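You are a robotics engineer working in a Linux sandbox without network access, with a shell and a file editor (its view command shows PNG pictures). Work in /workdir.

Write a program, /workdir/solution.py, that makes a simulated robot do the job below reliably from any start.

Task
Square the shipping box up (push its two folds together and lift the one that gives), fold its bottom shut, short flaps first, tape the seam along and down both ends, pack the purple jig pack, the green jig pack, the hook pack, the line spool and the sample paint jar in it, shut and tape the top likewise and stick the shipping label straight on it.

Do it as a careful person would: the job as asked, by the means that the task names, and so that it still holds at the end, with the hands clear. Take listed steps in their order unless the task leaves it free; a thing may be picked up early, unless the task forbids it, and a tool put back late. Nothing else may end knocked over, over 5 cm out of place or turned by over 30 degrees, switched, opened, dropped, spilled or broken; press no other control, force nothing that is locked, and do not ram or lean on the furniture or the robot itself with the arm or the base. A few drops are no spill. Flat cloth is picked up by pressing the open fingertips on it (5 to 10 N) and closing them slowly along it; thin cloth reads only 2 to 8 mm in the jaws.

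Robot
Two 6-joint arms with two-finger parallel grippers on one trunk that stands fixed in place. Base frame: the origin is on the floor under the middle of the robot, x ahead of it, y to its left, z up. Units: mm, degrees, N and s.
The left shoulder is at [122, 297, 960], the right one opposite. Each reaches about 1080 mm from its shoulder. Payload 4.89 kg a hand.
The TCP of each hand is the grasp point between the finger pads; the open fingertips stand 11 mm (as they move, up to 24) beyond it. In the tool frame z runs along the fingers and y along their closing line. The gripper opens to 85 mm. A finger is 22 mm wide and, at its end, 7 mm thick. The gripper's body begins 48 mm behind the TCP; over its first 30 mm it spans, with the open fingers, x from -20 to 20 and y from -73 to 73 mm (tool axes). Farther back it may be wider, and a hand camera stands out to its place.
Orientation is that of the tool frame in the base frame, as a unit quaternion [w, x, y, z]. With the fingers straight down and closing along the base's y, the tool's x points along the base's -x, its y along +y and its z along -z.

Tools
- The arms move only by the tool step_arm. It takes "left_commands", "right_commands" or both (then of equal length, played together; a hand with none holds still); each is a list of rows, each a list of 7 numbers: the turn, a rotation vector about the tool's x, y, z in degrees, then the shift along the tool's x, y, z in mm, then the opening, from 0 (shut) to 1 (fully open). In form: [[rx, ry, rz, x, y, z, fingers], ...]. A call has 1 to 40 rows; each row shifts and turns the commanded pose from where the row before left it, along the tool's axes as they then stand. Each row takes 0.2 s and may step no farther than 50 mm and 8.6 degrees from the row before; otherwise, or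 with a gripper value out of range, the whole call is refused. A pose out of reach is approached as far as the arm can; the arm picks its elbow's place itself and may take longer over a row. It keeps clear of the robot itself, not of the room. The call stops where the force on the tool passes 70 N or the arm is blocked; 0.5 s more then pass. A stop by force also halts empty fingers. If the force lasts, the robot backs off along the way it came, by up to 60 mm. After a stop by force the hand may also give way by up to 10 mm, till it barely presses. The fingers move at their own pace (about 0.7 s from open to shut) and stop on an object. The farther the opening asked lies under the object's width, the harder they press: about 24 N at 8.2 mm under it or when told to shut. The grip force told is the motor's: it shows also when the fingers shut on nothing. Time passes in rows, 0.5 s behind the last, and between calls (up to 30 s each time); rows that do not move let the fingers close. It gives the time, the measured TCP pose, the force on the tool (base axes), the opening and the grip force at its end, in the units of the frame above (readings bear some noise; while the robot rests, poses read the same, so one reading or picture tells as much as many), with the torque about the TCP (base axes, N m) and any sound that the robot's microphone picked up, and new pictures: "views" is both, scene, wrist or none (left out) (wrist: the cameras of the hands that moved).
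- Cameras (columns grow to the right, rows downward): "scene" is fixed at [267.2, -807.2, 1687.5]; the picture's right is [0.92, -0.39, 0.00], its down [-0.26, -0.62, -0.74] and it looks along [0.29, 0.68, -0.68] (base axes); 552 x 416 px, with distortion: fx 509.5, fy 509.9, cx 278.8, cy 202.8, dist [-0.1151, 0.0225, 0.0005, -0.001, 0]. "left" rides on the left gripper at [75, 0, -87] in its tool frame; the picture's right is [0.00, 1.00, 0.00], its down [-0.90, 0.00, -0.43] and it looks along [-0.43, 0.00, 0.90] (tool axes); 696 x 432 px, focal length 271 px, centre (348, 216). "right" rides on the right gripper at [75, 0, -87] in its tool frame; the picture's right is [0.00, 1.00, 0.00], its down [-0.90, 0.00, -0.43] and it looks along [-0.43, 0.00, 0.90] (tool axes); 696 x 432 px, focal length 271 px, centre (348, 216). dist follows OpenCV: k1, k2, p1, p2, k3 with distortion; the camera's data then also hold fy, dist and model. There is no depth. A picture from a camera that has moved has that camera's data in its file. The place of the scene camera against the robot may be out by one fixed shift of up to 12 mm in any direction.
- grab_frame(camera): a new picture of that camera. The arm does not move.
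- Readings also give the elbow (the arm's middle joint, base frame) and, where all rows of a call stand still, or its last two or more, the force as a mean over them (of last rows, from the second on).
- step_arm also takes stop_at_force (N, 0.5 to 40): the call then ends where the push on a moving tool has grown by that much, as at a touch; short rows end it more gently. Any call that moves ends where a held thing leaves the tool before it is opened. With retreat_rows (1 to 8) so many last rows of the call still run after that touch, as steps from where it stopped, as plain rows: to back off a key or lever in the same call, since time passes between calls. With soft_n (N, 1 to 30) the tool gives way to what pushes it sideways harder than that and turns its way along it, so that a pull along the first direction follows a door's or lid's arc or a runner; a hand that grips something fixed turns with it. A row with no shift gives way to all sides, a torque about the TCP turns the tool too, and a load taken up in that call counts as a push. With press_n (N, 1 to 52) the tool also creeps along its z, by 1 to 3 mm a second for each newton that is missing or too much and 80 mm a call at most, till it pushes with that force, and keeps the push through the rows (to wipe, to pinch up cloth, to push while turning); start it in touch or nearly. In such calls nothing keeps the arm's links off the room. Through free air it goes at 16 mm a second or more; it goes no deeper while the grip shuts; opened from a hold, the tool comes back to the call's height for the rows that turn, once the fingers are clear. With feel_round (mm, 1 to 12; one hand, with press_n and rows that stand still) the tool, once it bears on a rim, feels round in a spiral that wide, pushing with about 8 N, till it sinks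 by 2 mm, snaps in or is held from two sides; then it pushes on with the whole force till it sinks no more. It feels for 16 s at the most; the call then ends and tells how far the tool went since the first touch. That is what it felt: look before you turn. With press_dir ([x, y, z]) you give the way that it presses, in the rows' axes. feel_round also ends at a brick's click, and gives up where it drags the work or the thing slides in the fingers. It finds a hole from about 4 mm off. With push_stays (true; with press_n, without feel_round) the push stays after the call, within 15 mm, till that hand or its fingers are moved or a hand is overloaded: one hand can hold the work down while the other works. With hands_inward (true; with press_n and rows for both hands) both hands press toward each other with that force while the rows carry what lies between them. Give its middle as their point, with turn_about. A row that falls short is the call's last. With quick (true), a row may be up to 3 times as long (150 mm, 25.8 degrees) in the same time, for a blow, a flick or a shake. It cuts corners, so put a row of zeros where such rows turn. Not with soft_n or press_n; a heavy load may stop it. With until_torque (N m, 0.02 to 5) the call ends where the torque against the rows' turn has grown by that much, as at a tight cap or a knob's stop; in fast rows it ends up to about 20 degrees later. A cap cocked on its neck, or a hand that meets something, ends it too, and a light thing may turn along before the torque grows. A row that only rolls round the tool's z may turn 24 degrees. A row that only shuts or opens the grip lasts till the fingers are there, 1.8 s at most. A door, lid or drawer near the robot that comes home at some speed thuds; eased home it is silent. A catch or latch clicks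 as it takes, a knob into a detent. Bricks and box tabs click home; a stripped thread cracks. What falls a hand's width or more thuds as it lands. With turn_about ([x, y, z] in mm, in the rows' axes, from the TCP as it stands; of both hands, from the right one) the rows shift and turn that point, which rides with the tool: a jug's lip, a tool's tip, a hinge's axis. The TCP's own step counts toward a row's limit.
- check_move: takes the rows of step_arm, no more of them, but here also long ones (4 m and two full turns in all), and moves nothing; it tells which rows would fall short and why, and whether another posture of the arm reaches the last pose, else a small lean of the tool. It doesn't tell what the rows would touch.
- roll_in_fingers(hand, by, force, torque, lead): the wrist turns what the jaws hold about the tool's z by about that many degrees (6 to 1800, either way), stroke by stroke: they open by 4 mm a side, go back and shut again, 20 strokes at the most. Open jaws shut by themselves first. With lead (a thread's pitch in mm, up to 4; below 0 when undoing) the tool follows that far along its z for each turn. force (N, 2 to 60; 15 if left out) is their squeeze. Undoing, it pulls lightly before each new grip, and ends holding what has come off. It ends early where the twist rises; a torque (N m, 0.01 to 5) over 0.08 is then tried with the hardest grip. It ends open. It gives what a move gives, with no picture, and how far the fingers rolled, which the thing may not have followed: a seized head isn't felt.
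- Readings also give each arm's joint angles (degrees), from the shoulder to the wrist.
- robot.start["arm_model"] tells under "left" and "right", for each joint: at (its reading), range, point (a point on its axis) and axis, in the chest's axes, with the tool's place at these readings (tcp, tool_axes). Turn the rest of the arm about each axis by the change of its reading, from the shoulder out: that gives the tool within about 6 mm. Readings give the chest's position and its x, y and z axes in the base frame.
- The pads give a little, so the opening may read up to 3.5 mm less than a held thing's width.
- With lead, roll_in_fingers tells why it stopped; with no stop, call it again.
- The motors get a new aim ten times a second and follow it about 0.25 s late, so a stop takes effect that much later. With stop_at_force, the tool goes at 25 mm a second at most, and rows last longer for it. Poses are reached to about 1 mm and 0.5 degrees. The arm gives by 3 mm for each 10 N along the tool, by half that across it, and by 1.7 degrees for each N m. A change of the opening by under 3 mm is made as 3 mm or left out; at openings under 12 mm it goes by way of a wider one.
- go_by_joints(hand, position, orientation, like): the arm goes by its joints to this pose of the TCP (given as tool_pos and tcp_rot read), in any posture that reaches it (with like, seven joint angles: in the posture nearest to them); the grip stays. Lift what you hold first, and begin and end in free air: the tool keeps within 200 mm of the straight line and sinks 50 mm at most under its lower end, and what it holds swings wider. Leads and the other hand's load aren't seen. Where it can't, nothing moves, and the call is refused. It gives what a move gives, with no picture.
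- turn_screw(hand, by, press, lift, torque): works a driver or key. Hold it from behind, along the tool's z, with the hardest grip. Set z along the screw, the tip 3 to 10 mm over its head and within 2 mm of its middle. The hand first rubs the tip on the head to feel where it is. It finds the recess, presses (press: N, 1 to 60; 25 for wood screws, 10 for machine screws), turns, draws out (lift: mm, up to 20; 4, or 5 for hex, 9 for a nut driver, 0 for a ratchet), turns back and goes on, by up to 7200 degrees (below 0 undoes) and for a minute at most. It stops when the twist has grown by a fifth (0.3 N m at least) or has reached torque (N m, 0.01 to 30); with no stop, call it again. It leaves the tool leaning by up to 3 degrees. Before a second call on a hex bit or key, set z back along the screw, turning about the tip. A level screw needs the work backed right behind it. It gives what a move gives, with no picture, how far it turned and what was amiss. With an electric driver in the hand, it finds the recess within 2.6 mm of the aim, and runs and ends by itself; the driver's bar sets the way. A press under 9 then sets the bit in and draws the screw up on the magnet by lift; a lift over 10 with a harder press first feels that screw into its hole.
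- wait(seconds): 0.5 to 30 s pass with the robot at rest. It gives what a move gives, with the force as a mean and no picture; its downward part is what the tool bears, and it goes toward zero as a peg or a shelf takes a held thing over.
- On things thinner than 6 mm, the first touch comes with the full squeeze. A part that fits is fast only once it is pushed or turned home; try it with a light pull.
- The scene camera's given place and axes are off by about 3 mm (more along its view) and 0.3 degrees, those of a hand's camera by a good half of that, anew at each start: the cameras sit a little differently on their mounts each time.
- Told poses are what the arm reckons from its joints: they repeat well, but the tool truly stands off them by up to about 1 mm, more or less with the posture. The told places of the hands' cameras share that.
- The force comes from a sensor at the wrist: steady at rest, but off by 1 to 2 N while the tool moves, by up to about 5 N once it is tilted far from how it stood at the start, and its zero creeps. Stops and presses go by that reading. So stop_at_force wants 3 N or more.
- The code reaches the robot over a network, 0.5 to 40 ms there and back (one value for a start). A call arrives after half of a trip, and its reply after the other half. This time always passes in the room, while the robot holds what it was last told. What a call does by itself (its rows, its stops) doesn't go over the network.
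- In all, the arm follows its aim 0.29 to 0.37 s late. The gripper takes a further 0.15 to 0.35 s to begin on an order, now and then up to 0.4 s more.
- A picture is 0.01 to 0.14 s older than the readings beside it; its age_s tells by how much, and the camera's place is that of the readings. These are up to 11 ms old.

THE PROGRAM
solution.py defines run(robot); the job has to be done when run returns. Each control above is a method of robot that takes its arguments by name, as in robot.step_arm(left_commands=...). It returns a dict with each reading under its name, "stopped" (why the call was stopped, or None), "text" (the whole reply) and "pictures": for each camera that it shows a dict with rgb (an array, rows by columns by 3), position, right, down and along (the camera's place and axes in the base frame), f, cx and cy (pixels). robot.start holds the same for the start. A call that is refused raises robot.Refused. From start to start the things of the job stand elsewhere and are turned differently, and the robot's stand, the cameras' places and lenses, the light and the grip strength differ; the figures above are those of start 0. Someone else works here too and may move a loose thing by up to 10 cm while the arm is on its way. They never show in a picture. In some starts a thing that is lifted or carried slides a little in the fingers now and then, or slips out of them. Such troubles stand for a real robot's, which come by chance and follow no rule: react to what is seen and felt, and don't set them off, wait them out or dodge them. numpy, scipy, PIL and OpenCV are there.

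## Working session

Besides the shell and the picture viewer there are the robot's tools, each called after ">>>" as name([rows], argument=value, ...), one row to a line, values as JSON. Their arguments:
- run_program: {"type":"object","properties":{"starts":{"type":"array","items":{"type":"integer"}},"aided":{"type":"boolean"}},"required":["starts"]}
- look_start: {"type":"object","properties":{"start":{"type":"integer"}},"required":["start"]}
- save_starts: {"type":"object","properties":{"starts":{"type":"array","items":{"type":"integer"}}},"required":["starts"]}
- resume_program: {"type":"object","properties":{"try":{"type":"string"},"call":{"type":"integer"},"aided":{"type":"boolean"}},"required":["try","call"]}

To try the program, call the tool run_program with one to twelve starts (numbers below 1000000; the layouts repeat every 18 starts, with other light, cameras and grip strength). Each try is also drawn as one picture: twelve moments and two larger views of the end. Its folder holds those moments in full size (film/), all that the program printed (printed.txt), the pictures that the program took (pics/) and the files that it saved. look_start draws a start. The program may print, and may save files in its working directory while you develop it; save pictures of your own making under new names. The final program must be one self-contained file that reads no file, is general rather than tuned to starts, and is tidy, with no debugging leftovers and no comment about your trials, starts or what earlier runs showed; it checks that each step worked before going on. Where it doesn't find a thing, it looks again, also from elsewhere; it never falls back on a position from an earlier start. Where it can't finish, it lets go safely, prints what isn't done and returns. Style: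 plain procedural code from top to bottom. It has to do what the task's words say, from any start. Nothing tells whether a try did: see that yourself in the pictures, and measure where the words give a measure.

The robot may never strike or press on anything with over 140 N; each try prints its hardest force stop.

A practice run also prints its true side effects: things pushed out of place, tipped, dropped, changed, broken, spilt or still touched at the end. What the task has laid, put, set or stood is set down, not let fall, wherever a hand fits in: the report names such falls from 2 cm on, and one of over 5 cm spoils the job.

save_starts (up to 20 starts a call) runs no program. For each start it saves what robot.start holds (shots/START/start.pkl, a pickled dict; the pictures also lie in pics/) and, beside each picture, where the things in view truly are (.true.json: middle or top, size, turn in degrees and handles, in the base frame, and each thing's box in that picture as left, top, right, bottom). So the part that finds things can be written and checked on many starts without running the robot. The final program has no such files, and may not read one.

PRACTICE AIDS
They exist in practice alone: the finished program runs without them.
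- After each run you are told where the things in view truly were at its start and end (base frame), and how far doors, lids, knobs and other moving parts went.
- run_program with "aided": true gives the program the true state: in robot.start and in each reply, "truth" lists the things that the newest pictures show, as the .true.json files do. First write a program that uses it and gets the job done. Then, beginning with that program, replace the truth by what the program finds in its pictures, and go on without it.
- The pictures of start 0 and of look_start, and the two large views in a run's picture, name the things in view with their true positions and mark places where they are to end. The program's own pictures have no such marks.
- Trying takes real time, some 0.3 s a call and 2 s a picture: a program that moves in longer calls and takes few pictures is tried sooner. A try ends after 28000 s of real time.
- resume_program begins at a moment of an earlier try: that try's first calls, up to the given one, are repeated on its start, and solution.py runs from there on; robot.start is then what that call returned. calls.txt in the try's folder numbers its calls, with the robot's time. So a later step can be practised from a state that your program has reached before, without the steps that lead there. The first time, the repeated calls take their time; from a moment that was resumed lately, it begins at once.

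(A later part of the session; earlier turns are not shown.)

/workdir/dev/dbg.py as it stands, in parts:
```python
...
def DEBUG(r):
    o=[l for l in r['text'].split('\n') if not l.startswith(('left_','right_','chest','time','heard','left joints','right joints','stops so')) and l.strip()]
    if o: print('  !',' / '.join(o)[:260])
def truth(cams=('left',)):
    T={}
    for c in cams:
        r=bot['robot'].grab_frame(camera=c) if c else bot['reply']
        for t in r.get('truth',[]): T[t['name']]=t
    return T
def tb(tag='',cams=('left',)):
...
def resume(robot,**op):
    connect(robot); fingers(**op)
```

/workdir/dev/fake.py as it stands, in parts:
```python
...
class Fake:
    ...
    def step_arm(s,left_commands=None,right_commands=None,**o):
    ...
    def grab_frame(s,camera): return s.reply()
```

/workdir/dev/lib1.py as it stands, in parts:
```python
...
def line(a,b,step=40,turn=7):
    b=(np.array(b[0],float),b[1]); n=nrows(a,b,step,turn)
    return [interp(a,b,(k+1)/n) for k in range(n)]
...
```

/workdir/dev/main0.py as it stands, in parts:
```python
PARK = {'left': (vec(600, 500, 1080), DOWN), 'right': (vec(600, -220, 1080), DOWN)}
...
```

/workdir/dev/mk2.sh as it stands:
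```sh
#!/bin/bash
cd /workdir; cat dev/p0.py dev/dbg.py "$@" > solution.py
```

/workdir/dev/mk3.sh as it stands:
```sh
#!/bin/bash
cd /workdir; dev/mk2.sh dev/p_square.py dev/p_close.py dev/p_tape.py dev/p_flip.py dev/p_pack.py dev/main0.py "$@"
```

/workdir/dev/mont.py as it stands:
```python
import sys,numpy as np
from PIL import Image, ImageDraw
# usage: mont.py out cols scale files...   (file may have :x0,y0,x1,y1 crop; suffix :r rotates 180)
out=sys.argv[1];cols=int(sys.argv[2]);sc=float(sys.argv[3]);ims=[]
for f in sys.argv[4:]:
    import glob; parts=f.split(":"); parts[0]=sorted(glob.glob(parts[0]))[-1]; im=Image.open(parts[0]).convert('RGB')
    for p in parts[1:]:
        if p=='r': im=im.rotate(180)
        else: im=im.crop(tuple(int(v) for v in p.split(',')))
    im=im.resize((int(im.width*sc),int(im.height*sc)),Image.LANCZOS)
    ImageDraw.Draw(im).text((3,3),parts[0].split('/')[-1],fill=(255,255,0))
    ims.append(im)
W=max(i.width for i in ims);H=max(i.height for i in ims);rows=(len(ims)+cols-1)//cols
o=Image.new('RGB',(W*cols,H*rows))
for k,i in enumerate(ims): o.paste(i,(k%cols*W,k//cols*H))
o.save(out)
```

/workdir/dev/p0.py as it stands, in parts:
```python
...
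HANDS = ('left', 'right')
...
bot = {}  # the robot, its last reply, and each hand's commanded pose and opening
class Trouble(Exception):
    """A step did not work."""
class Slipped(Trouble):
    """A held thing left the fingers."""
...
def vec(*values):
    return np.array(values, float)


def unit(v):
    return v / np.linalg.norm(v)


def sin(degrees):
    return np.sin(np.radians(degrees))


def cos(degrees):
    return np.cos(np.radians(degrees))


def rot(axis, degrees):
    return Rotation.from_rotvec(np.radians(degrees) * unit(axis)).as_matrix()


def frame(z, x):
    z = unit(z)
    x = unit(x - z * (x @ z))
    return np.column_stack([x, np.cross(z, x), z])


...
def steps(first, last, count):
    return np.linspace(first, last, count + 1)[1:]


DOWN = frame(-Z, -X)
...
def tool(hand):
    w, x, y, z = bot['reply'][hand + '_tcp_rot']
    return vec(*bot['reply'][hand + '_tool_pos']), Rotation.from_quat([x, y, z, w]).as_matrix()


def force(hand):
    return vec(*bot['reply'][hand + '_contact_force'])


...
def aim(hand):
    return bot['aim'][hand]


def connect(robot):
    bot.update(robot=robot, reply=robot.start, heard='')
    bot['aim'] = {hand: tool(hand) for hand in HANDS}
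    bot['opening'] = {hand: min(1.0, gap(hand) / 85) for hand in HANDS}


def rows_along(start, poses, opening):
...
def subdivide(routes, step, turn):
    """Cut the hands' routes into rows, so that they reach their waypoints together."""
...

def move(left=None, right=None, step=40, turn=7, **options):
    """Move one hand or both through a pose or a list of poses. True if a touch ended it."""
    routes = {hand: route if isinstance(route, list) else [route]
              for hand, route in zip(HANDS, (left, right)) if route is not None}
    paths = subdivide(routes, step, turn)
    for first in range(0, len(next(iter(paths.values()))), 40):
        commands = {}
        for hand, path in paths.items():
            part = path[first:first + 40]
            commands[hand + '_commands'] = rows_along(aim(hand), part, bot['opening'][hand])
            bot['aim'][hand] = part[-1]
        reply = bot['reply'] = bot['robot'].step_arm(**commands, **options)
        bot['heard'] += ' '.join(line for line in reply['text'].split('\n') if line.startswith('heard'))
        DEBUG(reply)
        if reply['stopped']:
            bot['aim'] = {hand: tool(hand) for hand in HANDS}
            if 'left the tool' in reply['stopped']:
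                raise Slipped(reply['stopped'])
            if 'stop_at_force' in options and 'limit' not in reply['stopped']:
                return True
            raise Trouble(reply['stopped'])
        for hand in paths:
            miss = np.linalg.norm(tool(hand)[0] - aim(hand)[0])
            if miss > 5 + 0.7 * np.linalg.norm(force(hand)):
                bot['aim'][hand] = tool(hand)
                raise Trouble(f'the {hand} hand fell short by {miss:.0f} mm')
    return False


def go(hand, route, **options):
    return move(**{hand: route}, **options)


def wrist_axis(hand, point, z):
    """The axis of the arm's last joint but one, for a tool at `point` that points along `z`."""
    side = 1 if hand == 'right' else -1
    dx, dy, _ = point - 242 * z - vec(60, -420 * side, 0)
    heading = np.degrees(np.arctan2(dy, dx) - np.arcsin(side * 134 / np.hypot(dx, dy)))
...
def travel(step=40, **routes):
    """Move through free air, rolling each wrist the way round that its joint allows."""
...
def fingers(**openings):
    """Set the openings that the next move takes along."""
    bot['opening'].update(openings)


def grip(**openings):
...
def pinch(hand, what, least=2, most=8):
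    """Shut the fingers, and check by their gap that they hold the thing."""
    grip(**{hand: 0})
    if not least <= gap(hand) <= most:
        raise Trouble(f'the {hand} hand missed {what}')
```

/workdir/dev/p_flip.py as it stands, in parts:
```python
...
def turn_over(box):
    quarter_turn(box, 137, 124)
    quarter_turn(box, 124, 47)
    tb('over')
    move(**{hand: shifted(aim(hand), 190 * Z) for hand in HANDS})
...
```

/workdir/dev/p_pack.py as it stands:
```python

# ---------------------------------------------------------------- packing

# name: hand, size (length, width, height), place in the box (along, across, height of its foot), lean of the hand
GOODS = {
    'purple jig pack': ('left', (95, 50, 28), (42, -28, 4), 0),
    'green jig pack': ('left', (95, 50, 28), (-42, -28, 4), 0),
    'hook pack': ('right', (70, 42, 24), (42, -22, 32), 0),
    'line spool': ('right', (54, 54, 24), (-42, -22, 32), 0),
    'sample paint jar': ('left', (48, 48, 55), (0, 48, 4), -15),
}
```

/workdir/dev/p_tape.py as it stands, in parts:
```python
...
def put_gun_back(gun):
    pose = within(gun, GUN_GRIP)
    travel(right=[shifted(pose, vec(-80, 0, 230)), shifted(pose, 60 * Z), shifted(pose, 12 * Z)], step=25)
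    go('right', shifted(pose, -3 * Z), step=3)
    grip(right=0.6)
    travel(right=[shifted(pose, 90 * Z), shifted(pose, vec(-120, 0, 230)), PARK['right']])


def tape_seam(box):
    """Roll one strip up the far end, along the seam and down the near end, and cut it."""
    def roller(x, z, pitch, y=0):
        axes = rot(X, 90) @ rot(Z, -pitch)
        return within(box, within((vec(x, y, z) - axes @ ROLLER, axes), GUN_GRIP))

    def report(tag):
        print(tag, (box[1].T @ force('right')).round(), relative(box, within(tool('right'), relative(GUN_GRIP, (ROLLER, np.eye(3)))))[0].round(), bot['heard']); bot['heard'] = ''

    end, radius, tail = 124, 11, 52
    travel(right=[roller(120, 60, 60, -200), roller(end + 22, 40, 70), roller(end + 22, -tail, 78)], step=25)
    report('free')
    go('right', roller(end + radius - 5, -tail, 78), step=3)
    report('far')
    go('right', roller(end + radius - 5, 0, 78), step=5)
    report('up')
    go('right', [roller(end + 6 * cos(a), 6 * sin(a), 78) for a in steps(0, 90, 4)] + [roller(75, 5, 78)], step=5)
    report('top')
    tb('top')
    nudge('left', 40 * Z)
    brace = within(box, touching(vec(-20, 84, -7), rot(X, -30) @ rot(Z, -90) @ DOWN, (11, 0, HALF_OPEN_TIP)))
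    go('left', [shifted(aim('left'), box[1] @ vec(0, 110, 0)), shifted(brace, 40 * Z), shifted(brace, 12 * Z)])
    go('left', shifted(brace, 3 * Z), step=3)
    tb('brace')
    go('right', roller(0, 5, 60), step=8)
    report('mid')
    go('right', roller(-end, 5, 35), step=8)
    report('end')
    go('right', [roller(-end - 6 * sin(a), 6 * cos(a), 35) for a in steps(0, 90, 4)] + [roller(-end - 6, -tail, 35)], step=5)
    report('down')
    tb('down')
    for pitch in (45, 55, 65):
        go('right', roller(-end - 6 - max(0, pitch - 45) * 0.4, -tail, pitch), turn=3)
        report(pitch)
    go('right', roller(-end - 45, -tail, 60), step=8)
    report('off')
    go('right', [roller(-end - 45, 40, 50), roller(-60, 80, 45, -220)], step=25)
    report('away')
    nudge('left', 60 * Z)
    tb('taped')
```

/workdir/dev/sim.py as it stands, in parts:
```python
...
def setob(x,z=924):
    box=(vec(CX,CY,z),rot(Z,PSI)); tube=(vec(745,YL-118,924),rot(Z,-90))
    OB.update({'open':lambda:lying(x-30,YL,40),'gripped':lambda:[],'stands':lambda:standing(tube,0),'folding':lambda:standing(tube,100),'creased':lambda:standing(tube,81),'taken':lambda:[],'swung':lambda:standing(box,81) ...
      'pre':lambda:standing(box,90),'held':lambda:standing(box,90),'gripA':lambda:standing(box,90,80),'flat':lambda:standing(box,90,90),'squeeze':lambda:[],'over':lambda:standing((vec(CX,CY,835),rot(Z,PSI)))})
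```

>>> resume_program(try="037_start0", call=46, aided=true)

```text
start 0: the program crashed; ended at 175 s after 28 calls; force stops 0; side effects: wo gun is still touched; picture: runs/038_start0/film.png
truly, at the start (base frame, mm): shipping box middle [774.0, 290.0, 742.0], turned -90.0 degrees; jig pack middle [697.0, 589.0, 754.0], turned 168.0 degrees; shipping box inside top [734.0, 290.0, 833.0], turned -90.0 degrees; jig pack middle [698.0, 499.0, 754.0], turned -4.0 degrees; hook pack middle [681.0, -78.0, 752.0], turned -58.0 degrees; line spool middle [656.0, -291.0, 752.0], turned 163.0 degrees; sample paint jar middle [837.0, 708.0, 767.0], turned 7.0 degrees; shipping label middle [909.0, 542.0, 815.0], turned -121.0 degrees; shipping box left bottom flap middle [687.0, 320.0, 749.0], turned to 0.0 degrees (shut 90.0, open 0.0); shipping box front bottom flap middle [683.0, 290.0, 742.0], turned to 0.0 degrees (shut 90.0, open 0.0); shipping box back bottom flap middle [683.0, 110.0, 752.0], turned to 0.0 degrees (shut 90.0, open 0.0); shipping box right bottom flap middle [687.0, 80.0, 745.0], turned to -0.0 degrees (shut 90.0, open 0.0); shipping box left wall middle [774.0, 320.0, 749.0], turned to 2.0 degrees (shut 90.0, open 0.0); label feeder middle [924.0, 533.0, 777.0], turned -121.0 degrees; shipping box right wall middle [774.0, 80.0, 745.0], turned to 2.0 degrees (shut 90.0, open 0.0); shipping box back wall middle [774.0, 110.0, 752.0], turned to 178.0 degrees (shut 90.0, open 0.0)
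truly, at the end (base frame, mm): shipping box middle [725.0, 30.0, 876.0], turned -12.0 degrees; jig pack middle [697.0, 589.0, 754.0], turned 168.0 degrees; shipping box inside top [744.0, 120.0, 916.0], turned -12.0 degrees; jig pack middle [698.0, 499.0, 754.0], turned -4.0 degrees; hook pack middle [681.0, -78.0, 752.0], turned -58.0 degrees; line spool middle [656.0, -291.0, 752.0], turned 163.0 degrees; sample paint jar middle [837.0, 708.0, 767.0], turned 7.0 degrees; shipping label middle [909.0, 542.0, 815.0], turned -121.0 degrees; shipping box left bottom flap middle [672.0, 133.0, 918.0], turned to 90.0 degrees (shut 90.0, open 0.0); red tape gun middle [841.0, 108.0, 1085.0], turned -10.0 degrees; shipping box back bottom flap middle [760.0, 164.0, 922.0], turned to 90.2 degrees (shut 90.0, open 0.0); shipping box front bottom flap middle [734.0, 75.0, 922.0], turned to 90.2 degrees (shut 90.0, open 0.0); shipping box left wall middle [628.0, 144.0, 876.0], turned to 87.9 degrees (shut 90.0, open 0.0); shipping box right bottom flap middle [822.0, 106.0, 918.0], turned to 90.0 degrees (shut 90.0, open 0.0); shipping box back wall middle [769.0, 209.0, 876.0], turned to 92.1 degrees (shut 90.0, open 0.0); shipping box right wall middle [866.0, 95.0, 876.0], turned to 87.9 degrees (shut 90.0, open 0.0)
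truly, parts that move: shipping box left bottom flap turns from 90 (shut) to 0 (open) degrees: 0 at the start, -1.6 to 135.4 on the way, 90 at the end; shipping box front bottom flap turns from 90 (shut) to 0 (open) degrees: 0 at the start, -1.5 to 90.3 on the way, 90.2 at the end; shipping box back bottom flap turns from 90 (shut) to 0 (open) degrees: 0 at the start, -0.2 to 90.3 on the way, 90.2 at the end; shipping box right bottom flap turns from 90 (shut) to 0 (open) degrees: -0 at the start, -0.7 to 134.2 on the way, 90 at the end; shipping box left wall turns from 90 (shut) to 0 (open) degrees: 2 at the start, 2 to 133.8 on the way, 87.9 at the end; shipping box right wall turns from 90 (shut) to 0 (open) degrees: 2 at the start, 2 to 133.8 on the way, 87.9 at the end; shipping box back wall turns from 90 (shut) to 0 (open) degrees: 178 at the start, 46.2 to 178 on the way, 92.1 at the end; shipping box left top flap turns from 90 (shut) to 0 (open) degrees: 0 at the start, 0 to 0 on the way, 0 at the end
held t=117.0 lF[-1, 0, 2]o85 rF[0, 0, 0]o0 th:88 in[744, 127, 916]y-10 lB:92 rB:92 
gripA t=125.3 lF[-2, -1, 1]o85 rF[2, 2, 0]o4  
A t=129.0 lF[-1, -1, 1]o85 rF[2, 1, 3]o4 th:88 fB:74 in[743, 127, 916]y-10 lB:92 rB:92 
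B t=138.0 lF[-2, 3, 4]o46 rF[3, -3, 2]o4 fw[726, 32, 876]t90 bB:69 th:88 fB:75 in[744, 122, 916]y-11 lB:89 rB:89 
flat t=144.0 lF[-2, 0, 8]o47 rF[2, 1, 0]o8 fw[725, 30, 876]t90 bB:90 th:88 fB:88 in[744, 120, 916]y-12 lB:90 rB:90 
gun t=158.3 lF[-2, 1, 8]o47 rF[1, 1, -5]o24  
free [-1. -1. -5.] [148.  -2. -52.] 
far [ 3. -1. -5.] [137.  -1. -51.] 
up [ 0. -1. -4.] [132.  -0.   1.] 
top [ 1. -1.  3.] [78. -1.  9.] heard: rip, rip
top t=173.5 lF[-1, 1, 6]o46 rF[1, -1, 3]o24 fw[725, 30, 876]t90 bB:90 th:88 fB:90 in[744, 120, 916]y-12 lB:90 rB:90 
  ! stopped in row 1 (left hand): the held thing left the tool; the commanded pose is now the measured one
Traceback (most recent call last):
  File "solution.py", line 555, in run
    part2(); part3(gun)
             ~~~~~^^^^^
  File "solution.py", line 548, in part3
    take_gun(gun); tb('gun',()); tape_seam(box); go('left',PARK['left']); put_gun_back(gun)
                                 ~~~~~~~~~^^^^^
  File "solution.py", line 470, in tape_seam
    nudge('left', 40 * Z)
    ~~~~~^^^^^^^^^^^^^^^^
  File "solution.py", line 200, in nudge
    return go(hand, shifted(aim(hand), by), **options)
  File "solution.py", line 164, in go
    return move(**{hand: route}, **options)
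  File "solution.py", line 151, in move
    raise Slipped(reply['stopped'])
<run_path>.Slipped: stopped in row 1 (left hand): the held thing left the tool; the commanded pose is now the measured one
```

```bash
cd /workdir; python - <<'E'
s=open('dev/p0.py').read()
i=s.index("def move("); j=s.index("def go(")
s=s[:i]+'''def move(left=None, right=None, step=40, turn=7, **options):
    """Move one hand or both through a pose or a list of poses. True if a touch ended it."""
    routes = {hand: route if isinstance(route, list) else [route]
              for hand, route in zip(HANDS, (left, right)) if route is not None}
    paths = subdivide(routes, step, turn)
    while paths:
        wanted = dict(bot['aim'])
        commands = {hand + '_commands': rows_along(aim(hand), path[:40], bot['opening'][hand])
                    for hand, path in paths.items()}
        reply = bot['reply'] = bot['robot'].step_arm(**commands, **options)
        bot['heard'] += ' '.join(line for line in reply['text'].split('\\n') if line.startswith('heard'))
        DEBUG(reply)
        why = reply['stopped']
        if not why:
            for hand, path in paths.items():
                bot['aim'][hand] = path[:40][-1]
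                miss = np.linalg.norm(tool(hand)[0] - aim(hand)[0])
                if miss > 5 + 0.7 * np.linalg.norm(force(hand)):
                    bot['aim'] = {hand: tool(hand) for hand in HANDS}
                    raise Trouble(f'the {hand} hand fell short by {miss:.0f} mm')
            paths = {hand: path[40:] for hand, path in paths.items() if path[40:]}
            continue
        bot['aim'] = {hand: tool(hand) for hand in HANDS}
        if 'left the tool' not in why:
            if 'stop_at_force' in options and 'limit' not in why:
                return True
            raise Trouble(why)
        if any(f'({hand} hand)' in why for hand in bot['holding']):
            raise Slipped(why)
        # Fingers that only leaned on something have come off it: go on.
        row = int(why.split('row ')[1].split()[0])
        paths = subdivide({hand: paths[hand][row - 1:] if hand in paths else [wanted[hand]] for hand in HANDS}, step, turn)
    return False


'''+s[j:]
s=s.replace("heard='')","heard='', holding=set())")
s=s.replace("    bot['opening'].update(openings)\n","    bot['opening'].update(openings)\n    bot['holding'] -= set(openings)\n")
s=s.replace("        raise Trouble(f'the {hand} hand missed {what}')\n","        raise Trouble(f'the {hand} hand missed {what}')\n    bot['holding'].add(hand)\n")
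open('dev/p0.py','w').write(s)
s=open('dev/p_tape.py').read()
s=s.replace("roller(end + radius - 5, -tail, 78)","roller(end + radius - 9, -tail, 78)").replace("roller(end + radius - 5, 0, 78)","roller(end + radius - 9, -6, 78)")
s=s.replace("[roller(end + 6 * cos(a), 6 * sin(a), 78) for a in steps(0, 90, 4)]","[roller(end - 4 + 6 * cos(a), -2 + 7 * sin(a), 78) for a in steps(0, 90, 3)]")
s=s.replace("[roller(-end - 6 * sin(a), 6 * cos(a), 35) for a in steps(0, 90, 4)] + [roller(-end - 6, -tail, 35)]","[roller(4 - end - 7 * sin(a), -2 + 7 * cos(a), 35) for a in steps(0, 90, 3)] + [roller(-end - 3, -tail, 35)]").replace("roller(-end, 5, 35)","roller(4 - end, 5, 35)").replace("roller(-end - 6 - max","roller(-end - 3 - max")
open('dev/p_tape.py','w').write(s)
E
tail -16 runs/038_start0/calls.txt | tr '\n' ';'
cat > dev/e29.py <<'E'
def run(robot):
    resume(robot,left=0.53,right=0); bot['holding'].add('right'); gun=(vec(933,-153,769),rot(Z,-5))
    box=(vec(746.5,119.5,924),rot(Z,-12))
    tape_seam(box); go('left',PARK['left']); 
    put_gun_back(gun)
    for eye in ((960,230,1040),(520,230,1040)):
        z=unit(vec(746,120,900)-vec(*eye)); R=frame(z,Z); R=R@rot(Y,25.5)
        travel(left=[(vec(750,330,1100),frame(vec(0,-0.3,-1),Y)),(vec(*eye)-R@vec(75,0,-87),R)]); tb('look')
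E
dev/mk3.sh dev/e29.py
```

```text
59 140.4 s step_arm;60 142.3 s step_arm;61 144.0 s step_arm;62 144.0 s grab_frame;63 145.7 s step_arm;64 151.2 s step_arm;65 153.0 s step_arm;66 155.2 s step_arm;67 156.7 s step_arm;68 158.3 s step_arm;69 165.3 s step_arm;70 167.2 s step_arm;71 170.1 s step_arm;72 173.5 s step_arm;73 173.6 s grab_frame;74 174.9 s step_arm;
```

>>> resume_program(try="038_start0", call=68, aided=true)

```text
start 0: the program crashed; ended at 234 s after 27 calls; force stops 0; side effects: none; picture: runs/039_start0/film.png
truly, at the start (base frame, mm): shipping box middle [774.0, 290.0, 742.0], turned -90.0 degrees; jig pack middle [697.0, 589.0, 754.0], turned 168.0 degrees; shipping box inside top [734.0, 290.0, 833.0], turned -90.0 degrees; jig pack middle [698.0, 499.0, 754.0], turned -4.0 degrees; hook pack middle [681.0, -78.0, 752.0], turned -58.0 degrees; line spool middle [656.0, -291.0, 752.0], turned 163.0 degrees; sample paint jar middle [837.0, 708.0, 767.0], turned 7.0 degrees; shipping label middle [909.0, 542.0, 815.0], turned -121.0 degrees; shipping box left bottom flap middle [687.0, 320.0, 749.0], turned to 0.0 degrees (shut 90.0, open 0.0); shipping box front bottom flap middle [683.0, 290.0, 742.0], turned to 0.0 degrees (shut 90.0, open 0.0); shipping box back bottom flap middle [683.0, 110.0, 752.0], turned to 0.0 degrees (shut 90.0, open 0.0); shipping box right bottom flap middle [687.0, 80.0, 745.0], turned to -0.0 degrees (shut 90.0, open 0.0); shipping box left wall middle [774.0, 320.0, 749.0], turned to 2.0 degrees (shut 90.0, open 0.0); label feeder middle [924.0, 533.0, 777.0], turned -121.0 degrees; shipping box right wall middle [774.0, 80.0, 745.0], turned to 2.0 degrees (shut 90.0, open 0.0);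 shipping box back wall middle [774.0, 110.0, 752.0], turned to 178.0 degrees (shut 90.0, open 0.0)
truly, at the end (base frame, mm): shipping box middle [725.0, 31.0, 876.0], turned -12.0 degrees; jig pack middle [697.0, 589.0, 754.0], turned 168.0 degrees; shipping box inside top [744.0, 121.0, 916.0], turned -12.0 degrees; jig pack middle [698.0, 499.0, 754.0], turned -4.0 degrees; hook pack middle [681.0, -78.0, 752.0], turned -58.0 degrees; line spool middle [656.0, -291.0, 752.0], turned 163.0 degrees; shipping box back bottom flap middle [760.0, 165.0, 922.0], turned to 90.2 degrees (shut 90.0, open 0.0); shipping box back wall middle [769.0, 210.0, 876.0], turned to 92.1 degrees (shut 90.0, open 0.0); shipping box right bottom flap middle [822.0, 107.0, 918.0], turned to 90.0 degrees (shut 90.0, open 0.0); shipping box left bottom flap middle [672.0, 134.0, 918.0], turned to 90.0 degrees (shut 90.0, open 0.0); shipping box front bottom flap middle [735.0, 76.0, 922.0], turned to 90.2 degrees (shut 90.0, open 0.0); shipping box right wall middle [867.0, 96.0, 876.0], turned to 87.9 degrees (shut 90.0, open 0.0); shipping box back top flap middle [769.0, 209.0, 785.0], turned to 0.5 degrees (shut 90.0, open 0.0); shipping box left wall middle [628.0, 145.0, 876.0], turned to 87.9 degrees (shut 90.0, open 0.0); shipping box right top flap middle [866.0, 96.0, 789.0], turned to -0.0 degrees (shut 90.0, open 0.0); shipping box left top flap middle [628.0, 145.0, 789.0], turned to 0.0 degrees (shut 90.0, open 0.0)
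truly, parts that move: shipping box left bottom flap turns from 90 (shut) to 0 (open) degrees: 0 at the start, 0 to 91.9 on the way, 90 at the end; shipping box front bottom flap turns from 90 (shut) to 0 (open) degrees: 0 at the start, -1.4 to 90.3 on the way, 90.2 at the end; shipping box back bottom flap turns from 90 (shut) to 0 (open) degrees: 0 at the start, -0.1 to 90.3 on the way, 90.2 at the end; shipping box right bottom flap turns from 90 (shut) to 0 (open) degrees: -0 at the start, -0 to 92 on the way, 90 at the end; shipping box left wall turns from 90 (shut) to 0 (open) degrees: 2 at the start, 2 to 87.9 on the way, 87.9 at the end; shipping box right wall turns from 90 (shut) to 0 (open) degrees: 2 at the start, 2 to 87.9 on the way, 87.9 at the end; shipping box back wall turns from 90 (shut) to 0 (open) degrees: 178 at the start, 92.1 to 178 on the way, 92.1 at the end; shipping box back top flap turns from 90 (shut) to 0 (open) degrees: 0.3 at the start, -0.3 to 0.5 on the way, 0.5 at the end
free [-1. -1. -4.] [147.   0. -51.] 
far [ 4. -1. -5.] [132.   0. -52.] 
up [ 3. -1. -5.] [131.  -0.  -6.] heard: rip
top [ 1. -1.  3.] [77.  0.  9.] heard: rip, rip
top t=173.4 lF[-1, 1, 6]o46 rF[1, -2, 3]o24 fw[725, 30, 876]t90 bB:90 th:88 fB:90 in[744, 120, 916]y-12 lB:90 rB:90 
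  ! stopped in row 1 (left hand): the held thing left the tool; the commanded pose is now the measured one
brace t=181.2 lF[0, -1, 9]o45 rF[0, -1, 4]o24 fw[725, 31, 876]t90 bB:90 th:88 fB:90 in[744, 120, 916]y-12 lB:90 rB:90 
mid [ 1. -1.  2.] [ 3. -0.  7.] heard: rip, rip, rip
end [ 1. -1. -2.] [-118.   -0.    6.] heard: rip, rip, rip
down [-1.  1.  6.] [-120.    1.  -41.] 
down t=194.5 lF[-1, 0, 10]o45 rF[0, 1, 6]o38 fw[725, 31, 876]t90 bB:90 th:88 fB:90 in[744, 121, 916]y-12 lB:90 rB:90 
45 [-1.  0.  5.] [-120.   -0.  -44.] 
55 [1. 0. 2.] [-127.   -1.  -49.] heard: snap
65 [-3.  3.  8.] [-132.   -1.  -46.] 
off [ 0. -1. -5.] [-170.    1.  -54.] 
away [-0. -0. -5.] [ -60. -219.   79.] 
taped t=205.6 lF[-1, -1, 0]o45 rF[0, 0, -5]o22 fw[725, 31, 876]t90 bB:90 th:88 fB:90 in[744, 121, 916]y-12 lB:90 rB:90 
  ! left hand out of reach, approached as far as the arm can: row 26 (row 26: joint 3 at its end (1 is at the shoulder); short by 10.0 mm and 6.0 degrees)
Traceback (most recent call last):
  File "solution.py", line 566, in run
    travel(left=[(vec(750,330,1100),frame(vec(0,-0.3,-1),Y)),(vec(*eye)-R@vec(75,0,-87),R)]); tb('look')
    ~~~~~~^^^^^^^^^^^^^^^^^^^^^^^^^^^^^^^^^^^^^^^^^^^^^^^^^^^^^^^^^^^^^^^^^^^^^^^^^^^^^^^^^^
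  File "solution.py", line 202, in travel
    move(**dense, step=45, turn=8.5)
    ~~~~^^^^^^^^^^^^^^^^^^^^^^^^^^^^
  File "solution.py", line 153, in move
    raise Trouble(f'the {hand} hand fell short by {miss:.0f} mm')
<run_path>.Trouble: the left hand fell short by 150 mm
```

```bash
cd /workdir; ls runs/039_start0/film runs/039_start0/pics | tr '\n' ' '; python dev/mont.py /tmp/m.png 2 0.95 $(ls runs/039_start0/pics/*left.png | tail -4)
```

```text
runs/039_start0/film: 00_112s.png 01_122s.png 02_129s.png 03_138s.png 04_146s.png 05_155s.png 06_175s.png 07_186s.png 08_196s.png 09_209s.png 10_228s.png 11_234s.png  runs/039_start0/pics: 097_left.json 097_left.png 103_left.json 103_left.png 108_left.json 108_left.png 116_left.json 116_left.png 
```

View /tmp/m.png

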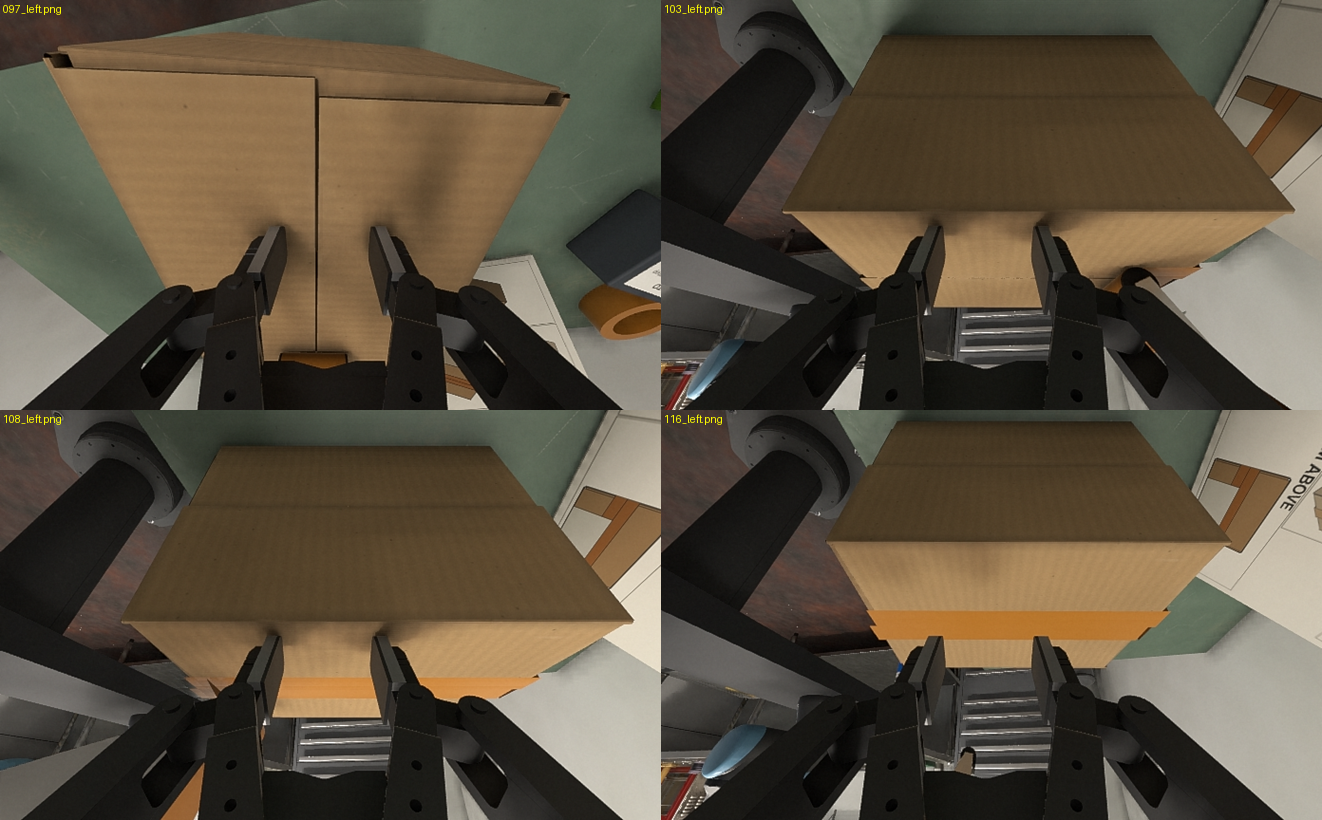

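```bash
cd /workdir; tail -24 runs/039_start0/calls.txt | tr '\n' ';'; cat >> dev/dbg.py <<'E'
def eye_pose(eye,at,up):
    R=frame(vec(*at)-vec(*eye),up)@rot(Y,25.5); return vec(*eye)-R@vec(75,0,-87),R
E
cat > dev/e30.py <<'E'
def run(robot):
    resume(robot,left=1,right=1)
    travel(right=eye_pose((480,100,1000),(620,140,880),-Z)); robot.grab_frame(camera='right')
    travel(right=[PARK['right'],eye_pose((990,-170,930),(1000,-170,769),-X)]); T=truth(('right',)); print([t for n,t in T.items() if 'gun' in n or 'tape' in n])
    travel(right=eye_pose((950,-120,1020),(866,96,890),-Z)); robot.grab_frame(camera='right')
E
dev/mk3.sh dev/e30.py
```

```text
72 173.4 s step_arm;73 173.4 s grab_frame;74 174.8 s step_arm;75 175.7 s step_arm;76 180.0 s step_arm;77 181.2 s step_arm;78 181.2 s grab_frame;79 185.5 s step_arm;80 191.2 s step_arm;81 194.5 s step_arm;82 194.5 s grab_frame;83 196.0 s step_arm;84 197.4 s step_arm;85 198.9 s step_arm;86 201.0 s step_arm;87 204.5 s step_arm;88 205.6 s step_arm;89 205.6 s grab_frame;90 209.4 s step_arm;91 215.5 s step_arm;92 217.3 s step_arm;93 219.8 s step_arm;94 228.1 s step_arm;95 234.0 s step_arm;
```

>>> resume_program(try="039_start0", call=94, aided=true)

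```text
start 0: the program crashed; ended at 235 s after 3 calls; force stops 0; side effects: none; picture: runs/040_start0/film.png
truly, at the start (base frame, mm): shipping box middle [774.0, 290.0, 742.0], turned -90.0 degrees; jig pack middle [697.0, 589.0, 754.0], turned 168.0 degrees; shipping box inside top [734.0, 290.0, 833.0], turned -90.0 degrees; jig pack middle [698.0, 499.0, 754.0], turned -4.0 degrees; hook pack middle [681.0, -78.0, 752.0], turned -58.0 degrees; line spool middle [656.0, -291.0, 752.0], turned 163.0 degrees; sample paint jar middle [837.0, 708.0, 767.0], turned 7.0 degrees; shipping label middle [909.0, 542.0, 815.0], turned -121.0 degrees; shipping box left bottom flap middle [687.0, 320.0, 749.0], turned to 0.0 degrees (shut 90.0, open 0.0); shipping box front bottom flap middle [683.0, 290.0, 742.0], turned to 0.0 degrees (shut 90.0, open 0.0); shipping box back bottom flap middle [683.0, 110.0, 752.0], turned to 0.0 degrees (shut 90.0, open 0.0); shipping box right bottom flap middle [687.0, 80.0, 745.0], turned to -0.0 degrees (shut 90.0, open 0.0); shipping box left wall middle [774.0, 320.0, 749.0], turned to 2.0 degrees (shut 90.0, open 0.0); label feeder middle [924.0, 533.0, 777.0], turned -121.0 degrees; shipping box right wall middle [774.0, 80.0, 745.0], turned to 2.0 degrees (shut 90.0, open 0.0); shipping box back wall middle [774.0, 110.0, 752.0], turned to 178.0 degrees (shut 90.0, open 0.0)
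truly, at the end (base frame, mm): shipping box middle [725.0, 31.0, 876.0], turned -12.0 degrees; jig pack middle [697.0, 589.0, 754.0], turned 168.0 degrees; shipping box inside top [744.0, 121.0, 916.0], turned -12.0 degrees; jig pack middle [698.0, 499.0, 754.0], turned -4.0 degrees; hook pack middle [681.0, -78.0, 752.0], turned -58.0 degrees; line spool middle [656.0, -291.0, 752.0], turned 163.0 degrees; sample paint jar middle [837.0, 708.0, 767.0], turned 7.0 degrees; shipping label middle [909.0, 542.0, 815.0], turned -121.0 degrees; red tape gun middle [951.0, -154.0, 769.0], turned -4.0 degrees; shipping box right wall middle [867.0, 96.0, 876.0], turned to 87.9 degrees (shut 90.0, open 0.0); shipping box front top flap middle [726.0, 33.0, 785.0], turned to 1.8 degrees (shut 90.0, open 0.0); shipping box front bottom flap middle [735.0, 76.0, 922.0], turned to 90.2 degrees (shut 90.0, open 0.0); shipping box right bottom flap middle [822.0, 107.0, 918.0], turned to 90.0 degrees (shut 90.0, open 0.0); shipping box right top flap middle [866.0, 96.0, 789.0], turned to -0.0 degrees (shut 90.0, open 0.0); shipping box back bottom flap middle [760.0, 165.0, 922.0], turned to 90.2 degrees (shut 90.0, open 0.0); shipping box left bottom flap middle [672.0, 134.0, 918.0], turned to 90.0 degrees (shut 90.0, open 0.0)
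truly, parts that move: shipping box left bottom flap turns from 90 (shut) to 0 (open) degrees: 0 at the start, 0 to 90 on the way, 90 at the end; shipping box front bottom flap turns from 90 (shut) to 0 (open) degrees: 0 at the start, 0 to 90.3 on the way, 90.2 at the end; shipping box back bottom flap turns from 90 (shut) to 0 (open) degrees: 0 at the start, 0 to 90.3 on the way, 90.2 at the end; shipping box right bottom flap turns from 90 (shut) to 0 (open) degrees: -0 at the start, -0 to 90 on the way, 90 at the end; shipping box left wall turns from 90 (shut) to 0 (open) degrees: 2 at the start, 2 to 87.9 on the way, 87.9 at the end; shipping box right wall turns from 90 (shut) to 0 (open) degrees: 2 at the start, 2 to 87.9 on the way, 87.9 at the end; shipping box back wall turns from 90 (shut) to 0 (open) degrees: 178 at the start, 92.1 to 178 on the way, 92.1 at the end; shipping box left top flap turns from 90 (shut) to 0 (open) degrees: 0 at the start, 0 to 0 on the way, 0 at the end
  ! right hand out of reach, approached as far as the arm can: row 19 (row 19: joint 3 at its end (1 is at the shoulder); short by 32.0 mm and 2.0 degrees)
Traceback (most recent call last):
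  File "solution.py", line 564, in run
    travel(right=[PARK['right'],eye_pose((990,-170,930),(1000,-170,769),-X)]); T=truth(('right',)); print([t for n,t in T.items() if 'gun' in n or 'tape' in n])
    ~~~~~~^^^^^^^^^^^^^^^^^^^^^^^^^^^^^^^^^^^^^^^^^^^^^^^^^^^^^^^^^^^^^^^^^^^
  File "solution.py", line 202, in travel
    move(**dense, step=45, turn=8.5)
    ~~~~^^^^^^^^^^^^^^^^^^^^^^^^^^^^
  File "solution.py", line 153, in move
    raise Trouble(f'the {hand} hand fell short by {miss:.0f} mm')
<run_path>.Trouble: the right hand fell short by 187 mm
```

```bash
cd /workdir; ls runs/040_start0/pics; grep -l "tape gun" runs/0{0,1}*/printed.txt | head; for f in runs/00[2-9]_start0 runs/01[0-2]_start0; do echo $f $(ls $f/pics | grep png | tr '\n' ' '); done; python dev/mont.py /tmp/m.png 2 1 runs/040_start0/pics/*right.png runs/039_start0/film/08_196s.png
```

```text
127_right.json
127_right.png
runs/003_start0/printed.txt
runs/004_start0/printed.txt
runs/010_start0/printed.txt
runs/012_start0/printed.txt
runs/013_start0/printed.txt
runs/002_start0 000_left.png 000_right.png 000_scene.png 001_left.png 001_right.png 001_scene.png 002_left.png 002_right.png 003_left.png 003_right.png 004_right.png 007_left.png 007_scene.png 008_left.png 009_left.png
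runs/003_start0 000_left.png 000_right.png 000_scene.png 002_right.png 003_right.png 004_right.png 006_right.png 007_right.png 010_right.png 012_right.png 015_left.png 017_left.png 019_left.png 022_left.png 024_left.png
runs/004_start0 000_left.png 000_right.png 000_scene.png 007_right.png 009_scene.png 011_scene.png 012_left.png 012_scene.png 013_left.png 014_left.png 018_left.png 020_left.png
runs/005_start0 000_left.png 000_right.png 000_scene.png 005_right.png 005_scene.png 007_right.png 010_right.png 011_scene.png 013_right.png 014_scene.png 016_right.png 017_scene.png 020_right.png
runs/006_start0 000_left.png 000_right.png 000_scene.png 005_right.png 005_scene.png 007_right.png 010_right.png 011_scene.png 013_right.png 014_scene.png 016_right.png 017_scene.png 020_right.png
runs/007_start0 000_left.png 000_right.png 000_scene.png 015_right.png 017_right.png 019_right.png 021_right.png 024_right.png 026_right.png 028_right.png 030_right.png 033_right.png 035_right.png 037_right.png 039_right.png 040_left.png 041_scene.png
runs/008_start0 000_left.png 000_right.png 000_scene.png 014_right.png 016_right.png 018_right.png 020_right.png 021_left.png 022_scene.png
runs/009_start0 000_left.png 000_right.png 000_scene.png 009_right.png 011_right.png 012_scene.png 014_left.png 017_left.png 019_left.png 022_left.png 024_left.png 027_left.png 029_right.png 030_scene.png 033_left.png
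runs/010_start0 000_left.png 000_right.png 000_scene.png 002_left.png 007_left.png 009_left.png 013_right.png 016_right.png 016_scene.png 018_right.png 020_scene.png 022_right.png 023_left.png 023_scene.png 024_left.png 025_right.png
runs/011_start0 000_left.png 000_right.png 000_scene.png 020_right.png 027_left.png 028_scene.png 035_left.png 036_scene.png 041_left.png 042_scene.png
runs/012_start0 000_left.png 000_right.png 000_scene.png 006_right.png 007_right.png 011_right.png 015_right.png 016_right.png 020_right.png 024_right.png 025_right.png 029_right.png 033_right.png 034_right.png 038_right.png 042_right.png 043_right.png 047_right.png 051_right.png 052_right.png 056_right.png
```

View /tmp/m.png

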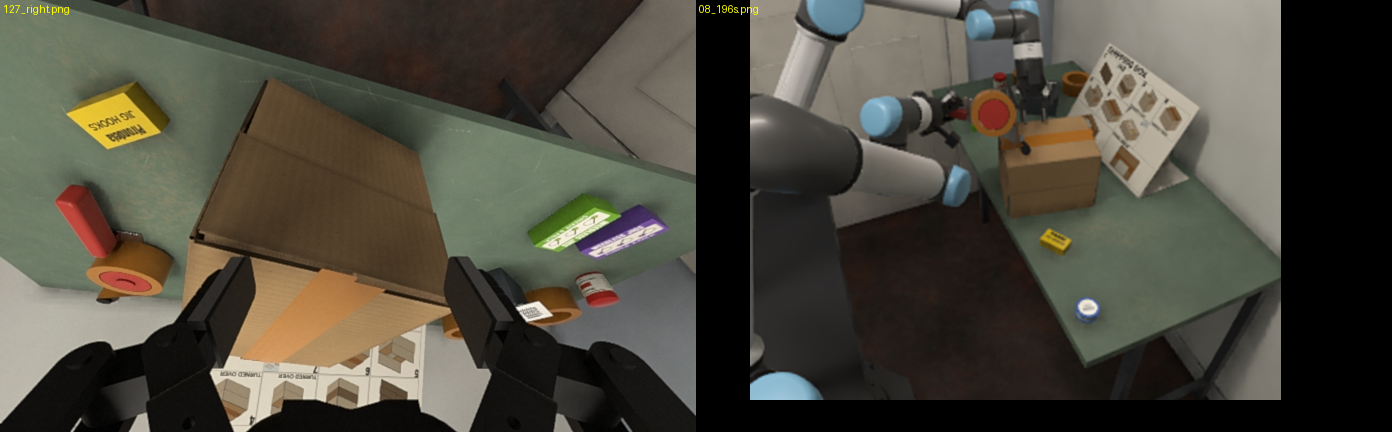

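```bash
cd /workdir; python - <<'E'
s=open('dev/p_tape.py').read()
i=s.index("    go('right', roller(4 - end, 5, 35)"); j=s.index("    report('down')")
s=s[:i]+'''    go('right', roller(4 - end, 4, 35), step=8)
    report('end')
    go('right', [roller(-end - 8, 2, 35), roller(-end - 15, -9, 35), roller(-end - 4, -11, 35)], step=4)
    report('round')
    go('right', roller(-end - 4, -tail, 35), step=5)
'''+s[j:]
s=s.replace("roller(-end - 3 - max(0, pitch - 45) * 0.4, -tail, pitch)","roller(-end - 4 - max(0, pitch - 45) * 0.5, -tail, pitch)").replace("for pitch in (45, 55, 65)","for pitch in (42, 48, 54, 60)")
open('dev/p_tape.py','w').write(s)
E
cat > dev/e29.py <<'E'
def run(robot):
    resume(robot,left=0.53,right=0); bot['holding'].add('right'); gun=(vec(933,-153,769),rot(Z,-5))
    box=(vec(746.5,119.5,924),rot(Z,-12))
    tape_seam(box); travel(left=[(vec(780,260,1080),DOWN),(vec(900,150,1060),rot(Z,150)@DOWN)]); tb('far'); travel(left=PARK['left'])
    put_gun_back(gun); tb('back',('right',))
    turn_over(box); tb('end',('left','right'))
E
cat > dev/pre.py <<'E'
# usage: pre.py exp.py 'setup code'
exec(open('/workdir/dev/sim.py').read())
r=Fake(0,1); connect(r); r.verbose=0; gun=(vec(933,-153,769),rot(Z,-5)); setob(774); exec(sys.argv[2]); r.start=r.reply(); r.verbose=1
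exec(open(sys.argv[1]).read()); run(r)
E
cat > dev/pre.sh <<'E'
#!/bin/bash
cd /workdir; python dev/pre.py "$@" | tr '\n' '|' | sed 's/  */ /g; s/ q6 [-0-9,]*//g'; echo; dev/mk3.sh $1
E
chmod +x dev/pre.sh; dev/pre.sh dev/e29.py "part2(); take_gun(gun)"
```

```text
 call 19 r obr=8|[ free ]| call 20 r obr=-12|[ far ]| call 21 r obr=-12|[ up ]| call 22 r ah=48 obr=-9|[ top ]|[top] 54s| call 23 l ah=42 obr=-6| call 24 l obl=7 obr=-6| call 25 l obr=-6|[brace] 60s| call 26 r obr=-8|[ mid ]| call 27 r obr=-11|[ end ]| call 28 r obr=-5|[ round ]| call 29 r obr=-6|[ down ]|[down] 75s| call 30 r obr=-10|[ 42 ]| call 31 r obr=-11|[ 48 ]| call 32 r obr=-11|[ 54 ]| call 33 r obr=-10|[ 60 ]| call 34 r obr=-4|[ off ]|[ away ]|[taped] 84s| call 37 l DL=1| call 38 l DL=-27|[far] 94s| call 39 l DL=-16| call 40 r q6r=7| call 41 r q6r=7 tabr=-1| call 42 r q6r=7| call 43 r q6r=7|[back] 117s| call 44 l+r obl=7|[squeeze] 124s|[turned] 128s|[let go] 132s|[squeeze] 137s|[turned] 141s|[let go] 145s|[over] 145s|[end] 146s|
```

```bash
cd /workdir; sed -i 's/vec(900,150,1060)/vec(865,160,1010)/' dev/e29.py; dev/pre.sh dev/e29.py "part2(); take_gun(gun)" | cut -c400-
```

```text
ll 33 r obr=-10|[ 60 ]| call 34 r obr=-4|[ off ]|[ away ]|[taped] 84s|[far] 94s| call 40 r q6r=7| call 41 r q6r=7 tabr=-1| call 42 r q6r=7| call 43 r q6r=7|[back] 117s| call 44 l+r obl=7|[squeeze] 124s|[turned] 128s|[let go] 132s|[squeeze] 137s|[turned] 141s|[let go] 145s|[over] 145s|[end] 146s|
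```

>>> resume_program(try="038_start0", call=68, aided=true)

```text
start 0: the program ran to its end; ended at 277 s after 54 calls; force stops 0; side effects: none; picture: runs/041_start0/film.png
truly, at the start (base frame, mm): shipping box middle [774.0, 290.0, 742.0], turned -90.0 degrees; jig pack middle [697.0, 589.0, 754.0], turned 168.0 degrees; shipping box inside top [734.0, 290.0, 833.0], turned -90.0 degrees; jig pack middle [698.0, 499.0, 754.0], turned -4.0 degrees; hook pack middle [681.0, -78.0, 752.0], turned -58.0 degrees; line spool middle [656.0, -291.0, 752.0], turned 163.0 degrees; sample paint jar middle [837.0, 708.0, 767.0], turned 7.0 degrees; shipping label middle [909.0, 542.0, 815.0], turned -121.0 degrees; shipping box left bottom flap middle [687.0, 320.0, 749.0], turned to 0.0 degrees (shut 90.0, open 0.0); shipping box front bottom flap middle [683.0, 290.0, 742.0], turned to 0.0 degrees (shut 90.0, open 0.0); shipping box back bottom flap middle [683.0, 110.0, 752.0], turned to 0.0 degrees (shut 90.0, open 0.0); shipping box right bottom flap middle [687.0, 80.0, 745.0], turned to -0.0 degrees (shut 90.0, open 0.0); shipping box left wall middle [774.0, 320.0, 749.0], turned to 2.0 degrees (shut 90.0, open 0.0); label feeder middle [924.0, 533.0, 777.0], turned -121.0 degrees; shipping box right wall middle [774.0, 80.0, 745.0], turned to 2.0 degrees (shut 90.0, open 0.0); shipping box back wall middle [774.0, 110.0, 752.0], turned to 178.0 degrees (shut 90.0, open 0.0)
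truly, at the end (base frame, mm): shipping box middle [730.0, 29.0, 787.0], turned 167.0 degrees; jig pack middle [697.0, 589.0, 754.0], turned 168.0 degrees; jig pack middle [698.0, 499.0, 754.0], turned -4.0 degrees; hook pack middle [681.0, -78.0, 752.0], turned -58.0 degrees; line spool middle [656.0, -291.0, 752.0], turned 163.0 degrees; sample paint jar middle [837.0, 708.0, 767.0], turned 7.0 degrees; shipping label middle [909.0, 542.0, 815.0], turned -121.0 degrees; shipping box front top flap middle [730.0, 30.0, 879.0], turned to 1.3 degrees (shut 90.0, open 0.0); shipping box back top flap middle [764.0, 209.0, 879.0], turned to 0.4 degrees (shut 90.0, open 0.0); shipping box back wall middle [764.0, 210.0, 787.0], turned to 92.1 degrees (shut 90.0, open 0.0); shipping box left top flap middle [866.0, 93.0, 875.0], turned to 0.0 degrees (shut 90.0, open 0.0); shipping box right top flap middle [628.0, 146.0, 875.0], turned to 0.0 degrees (shut 90.0, open 0.0); shipping box left wall middle [866.0, 93.0, 787.0], turned to 87.9 degrees (shut 90.0, open 0.0); shipping box right wall middle [628.0, 146.0, 787.0], turned to 87.9 degrees (shut 90.0, open 0.0); shipping leaflet middle [1060.0, 202.0, 873.0], turned -87.0 degrees; red tape gun middle [935.0, -154.0, 769.0], turned -5.0 degrees
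truly, parts that move: shipping box left bottom flap turns from 90 (shut) to 0 (open) degrees: 0 at the start, 0 to 90 on the way, 89.9 at the end; shipping box front bottom flap turns from 90 (shut) to 0 (open) degrees: 0 at the start, 0 to 90.3 on the way, 90.2 at the end; shipping box back bottom flap turns from 90 (shut) to 0 (open) degrees: 0 at the start, 0 to 90.3 on the way, 90.2 at the end; shipping box right bottom flap turns from 90 (shut) to 0 (open) degrees: -0 at the start, -0 to 90 on the way, 89.9 at the end; shipping box left wall turns from 90 (shut) to 0 (open) degrees: 2 at the start, 2 to 87.9 on the way, 87.9 at the end; shipping box right wall turns from 90 (shut) to 0 (open) degrees: 2 at the start, 2 to 87.9 on the way, 87.9 at the end; shipping box back wall turns from 90 (shut) to 0 (open) degrees: 178 at the start, 92.1 to 178 on the way, 92.1 at the end; shipping box left top flap turns from 90 (shut) to 0 (open) degrees: 0 at the start, 0 to 0 on the way, 0 at the end
free [-1. -1. -5.] [147.  -0. -51.] 
far [ 4. -1. -5.] [132.   1. -51.] 
up [ 3. -1. -5.] [131.   0.  -6.] 
top [ 1. -1.  3.] [76. -0.  9.] heard: rip, rip
top t=173.5 lF[-1, 1, 6]o46 rF[1, -1, 3]o24 fw[725, 30, 876]t90 bB:90 th:88 fB:90 in[744, 120, 916]y-12 lB:90 rB:90 
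  ! stopped in row 1 (left hand): the held thing left the tool; the commanded pose is now the measured one
brace t=181.9 lF[-2, -1, 9]o46 rF[0, -1, 4]o24 fw[725, 31, 876]t90 bB:90 th:88 fB:90 in[744, 121, 916]y-12 lB:90 rB:90 
mid [ 1. -1.  2.] [ 3. -1.  8.] heard: rip, rip, rip
end [ 1. -0. -0.] [-117.    0.    6.] heard: rip, rip, rip
round [-4. -0. -5.] [-130.    0.  -15.] heard: rip
down [-4. -0. -4.] [-130.   -0.  -55.] heard: rip
down t=197.2 lF[0, -1, 9]o45 rF[-4, 0, -4]o24 fw[727, 31, 876]t90 bB:90 th:88 fB:90 in[745, 121, 916]y-11 lB:90 rB:90 
42 [-3. -0. -5.] [-131.    1.  -54.] 
48 [-3. -1. -5.] [-131.    1.  -53.] heard: snap
54 [-2. -0. -6.] [-134.    1.  -53.] 
60 [-2.  0. -4.] [-137.    0.  -52.] 
off [ 1. -1. -6.] [-168.   -1.  -52.] 
away [ 0. -0. -5.] [ -60. -221.   80.] 
taped t=208.2 lF[-1, -1, -1]o45 rF[0, 0, -5]o24 fw[727, 31, 876]t90 bB:90 th:88 fB:90 in[745, 121, 916]y-11 lB:90 rB:90 
far t=218.8 lF[0, 0, 0]o45 rF[0, 0, -5]o24 fw[727, 31, 876]t90 bB:90 th:88 fB:90 in[745, 121, 916]y-11 lB:90 rB:90 
back t=244.2 lF[0, -1, 0]o45 rF[0, 0, 0]o51 fw[727, 31, 876]t90 bB:90 th:88 fB:90 in[745, 121, 916]y-11 lB:90 rB:90 
squeeze t=251.4 lF[4, 11, -4]o61 rF[-1, -11, 0]o60 fw[727, 30, 876]t90 bB:90 th:88 fB:90 in[745, 120, 916]y-11 lB:90 rB:90 
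turned t=255.7 lF[4, 12, 1]o60 rF[-6, -12, -1]o60  
  ! stopped in row 4 (left hand): the held thing left the tool; the commanded pose is now the measured one
let go t=260.4 lF[-2, 0, 1]o60 rF[-1, -1, 0]o59 fw[727, 29, 863]t88 bB:90 th:88 fB:90 lB:90 rB:90 
squeeze t=266.0 lF[5, 12, -4]o61 rF[-1, -12, 2]o60 fw[728, 30, 866]t89 bB:90 th:88 fB:90 lB:90 rB:90 
turned t=270.3 lF[0, 13, 2]o61 rF[-1, -15, -2]o60  
  ! stopped in row 4 (left hand): the held thing left the tool; the commanded pose is now the measured one
let go t=274.9 lF[-1, 0, 1]o60 rF[-1, -1, -1]o59 fw[730, 29, 787]t90 bB:90 th:88 fB:90 lB:90 rB:90 
over t=274.9 lF[-1, 0, 1]o60 rF[-1, -1, -1]o59 fw[730, 29, 787]t90 bB:90 th:88 fB:90 lB:90 rB:90 
end t=276.6 lF[-1, 0, 2]o60 rF[-1, -1, -1]o59 fw[730, 29, 787]t90 bB:90 th:88 fB:90 lB:90
```

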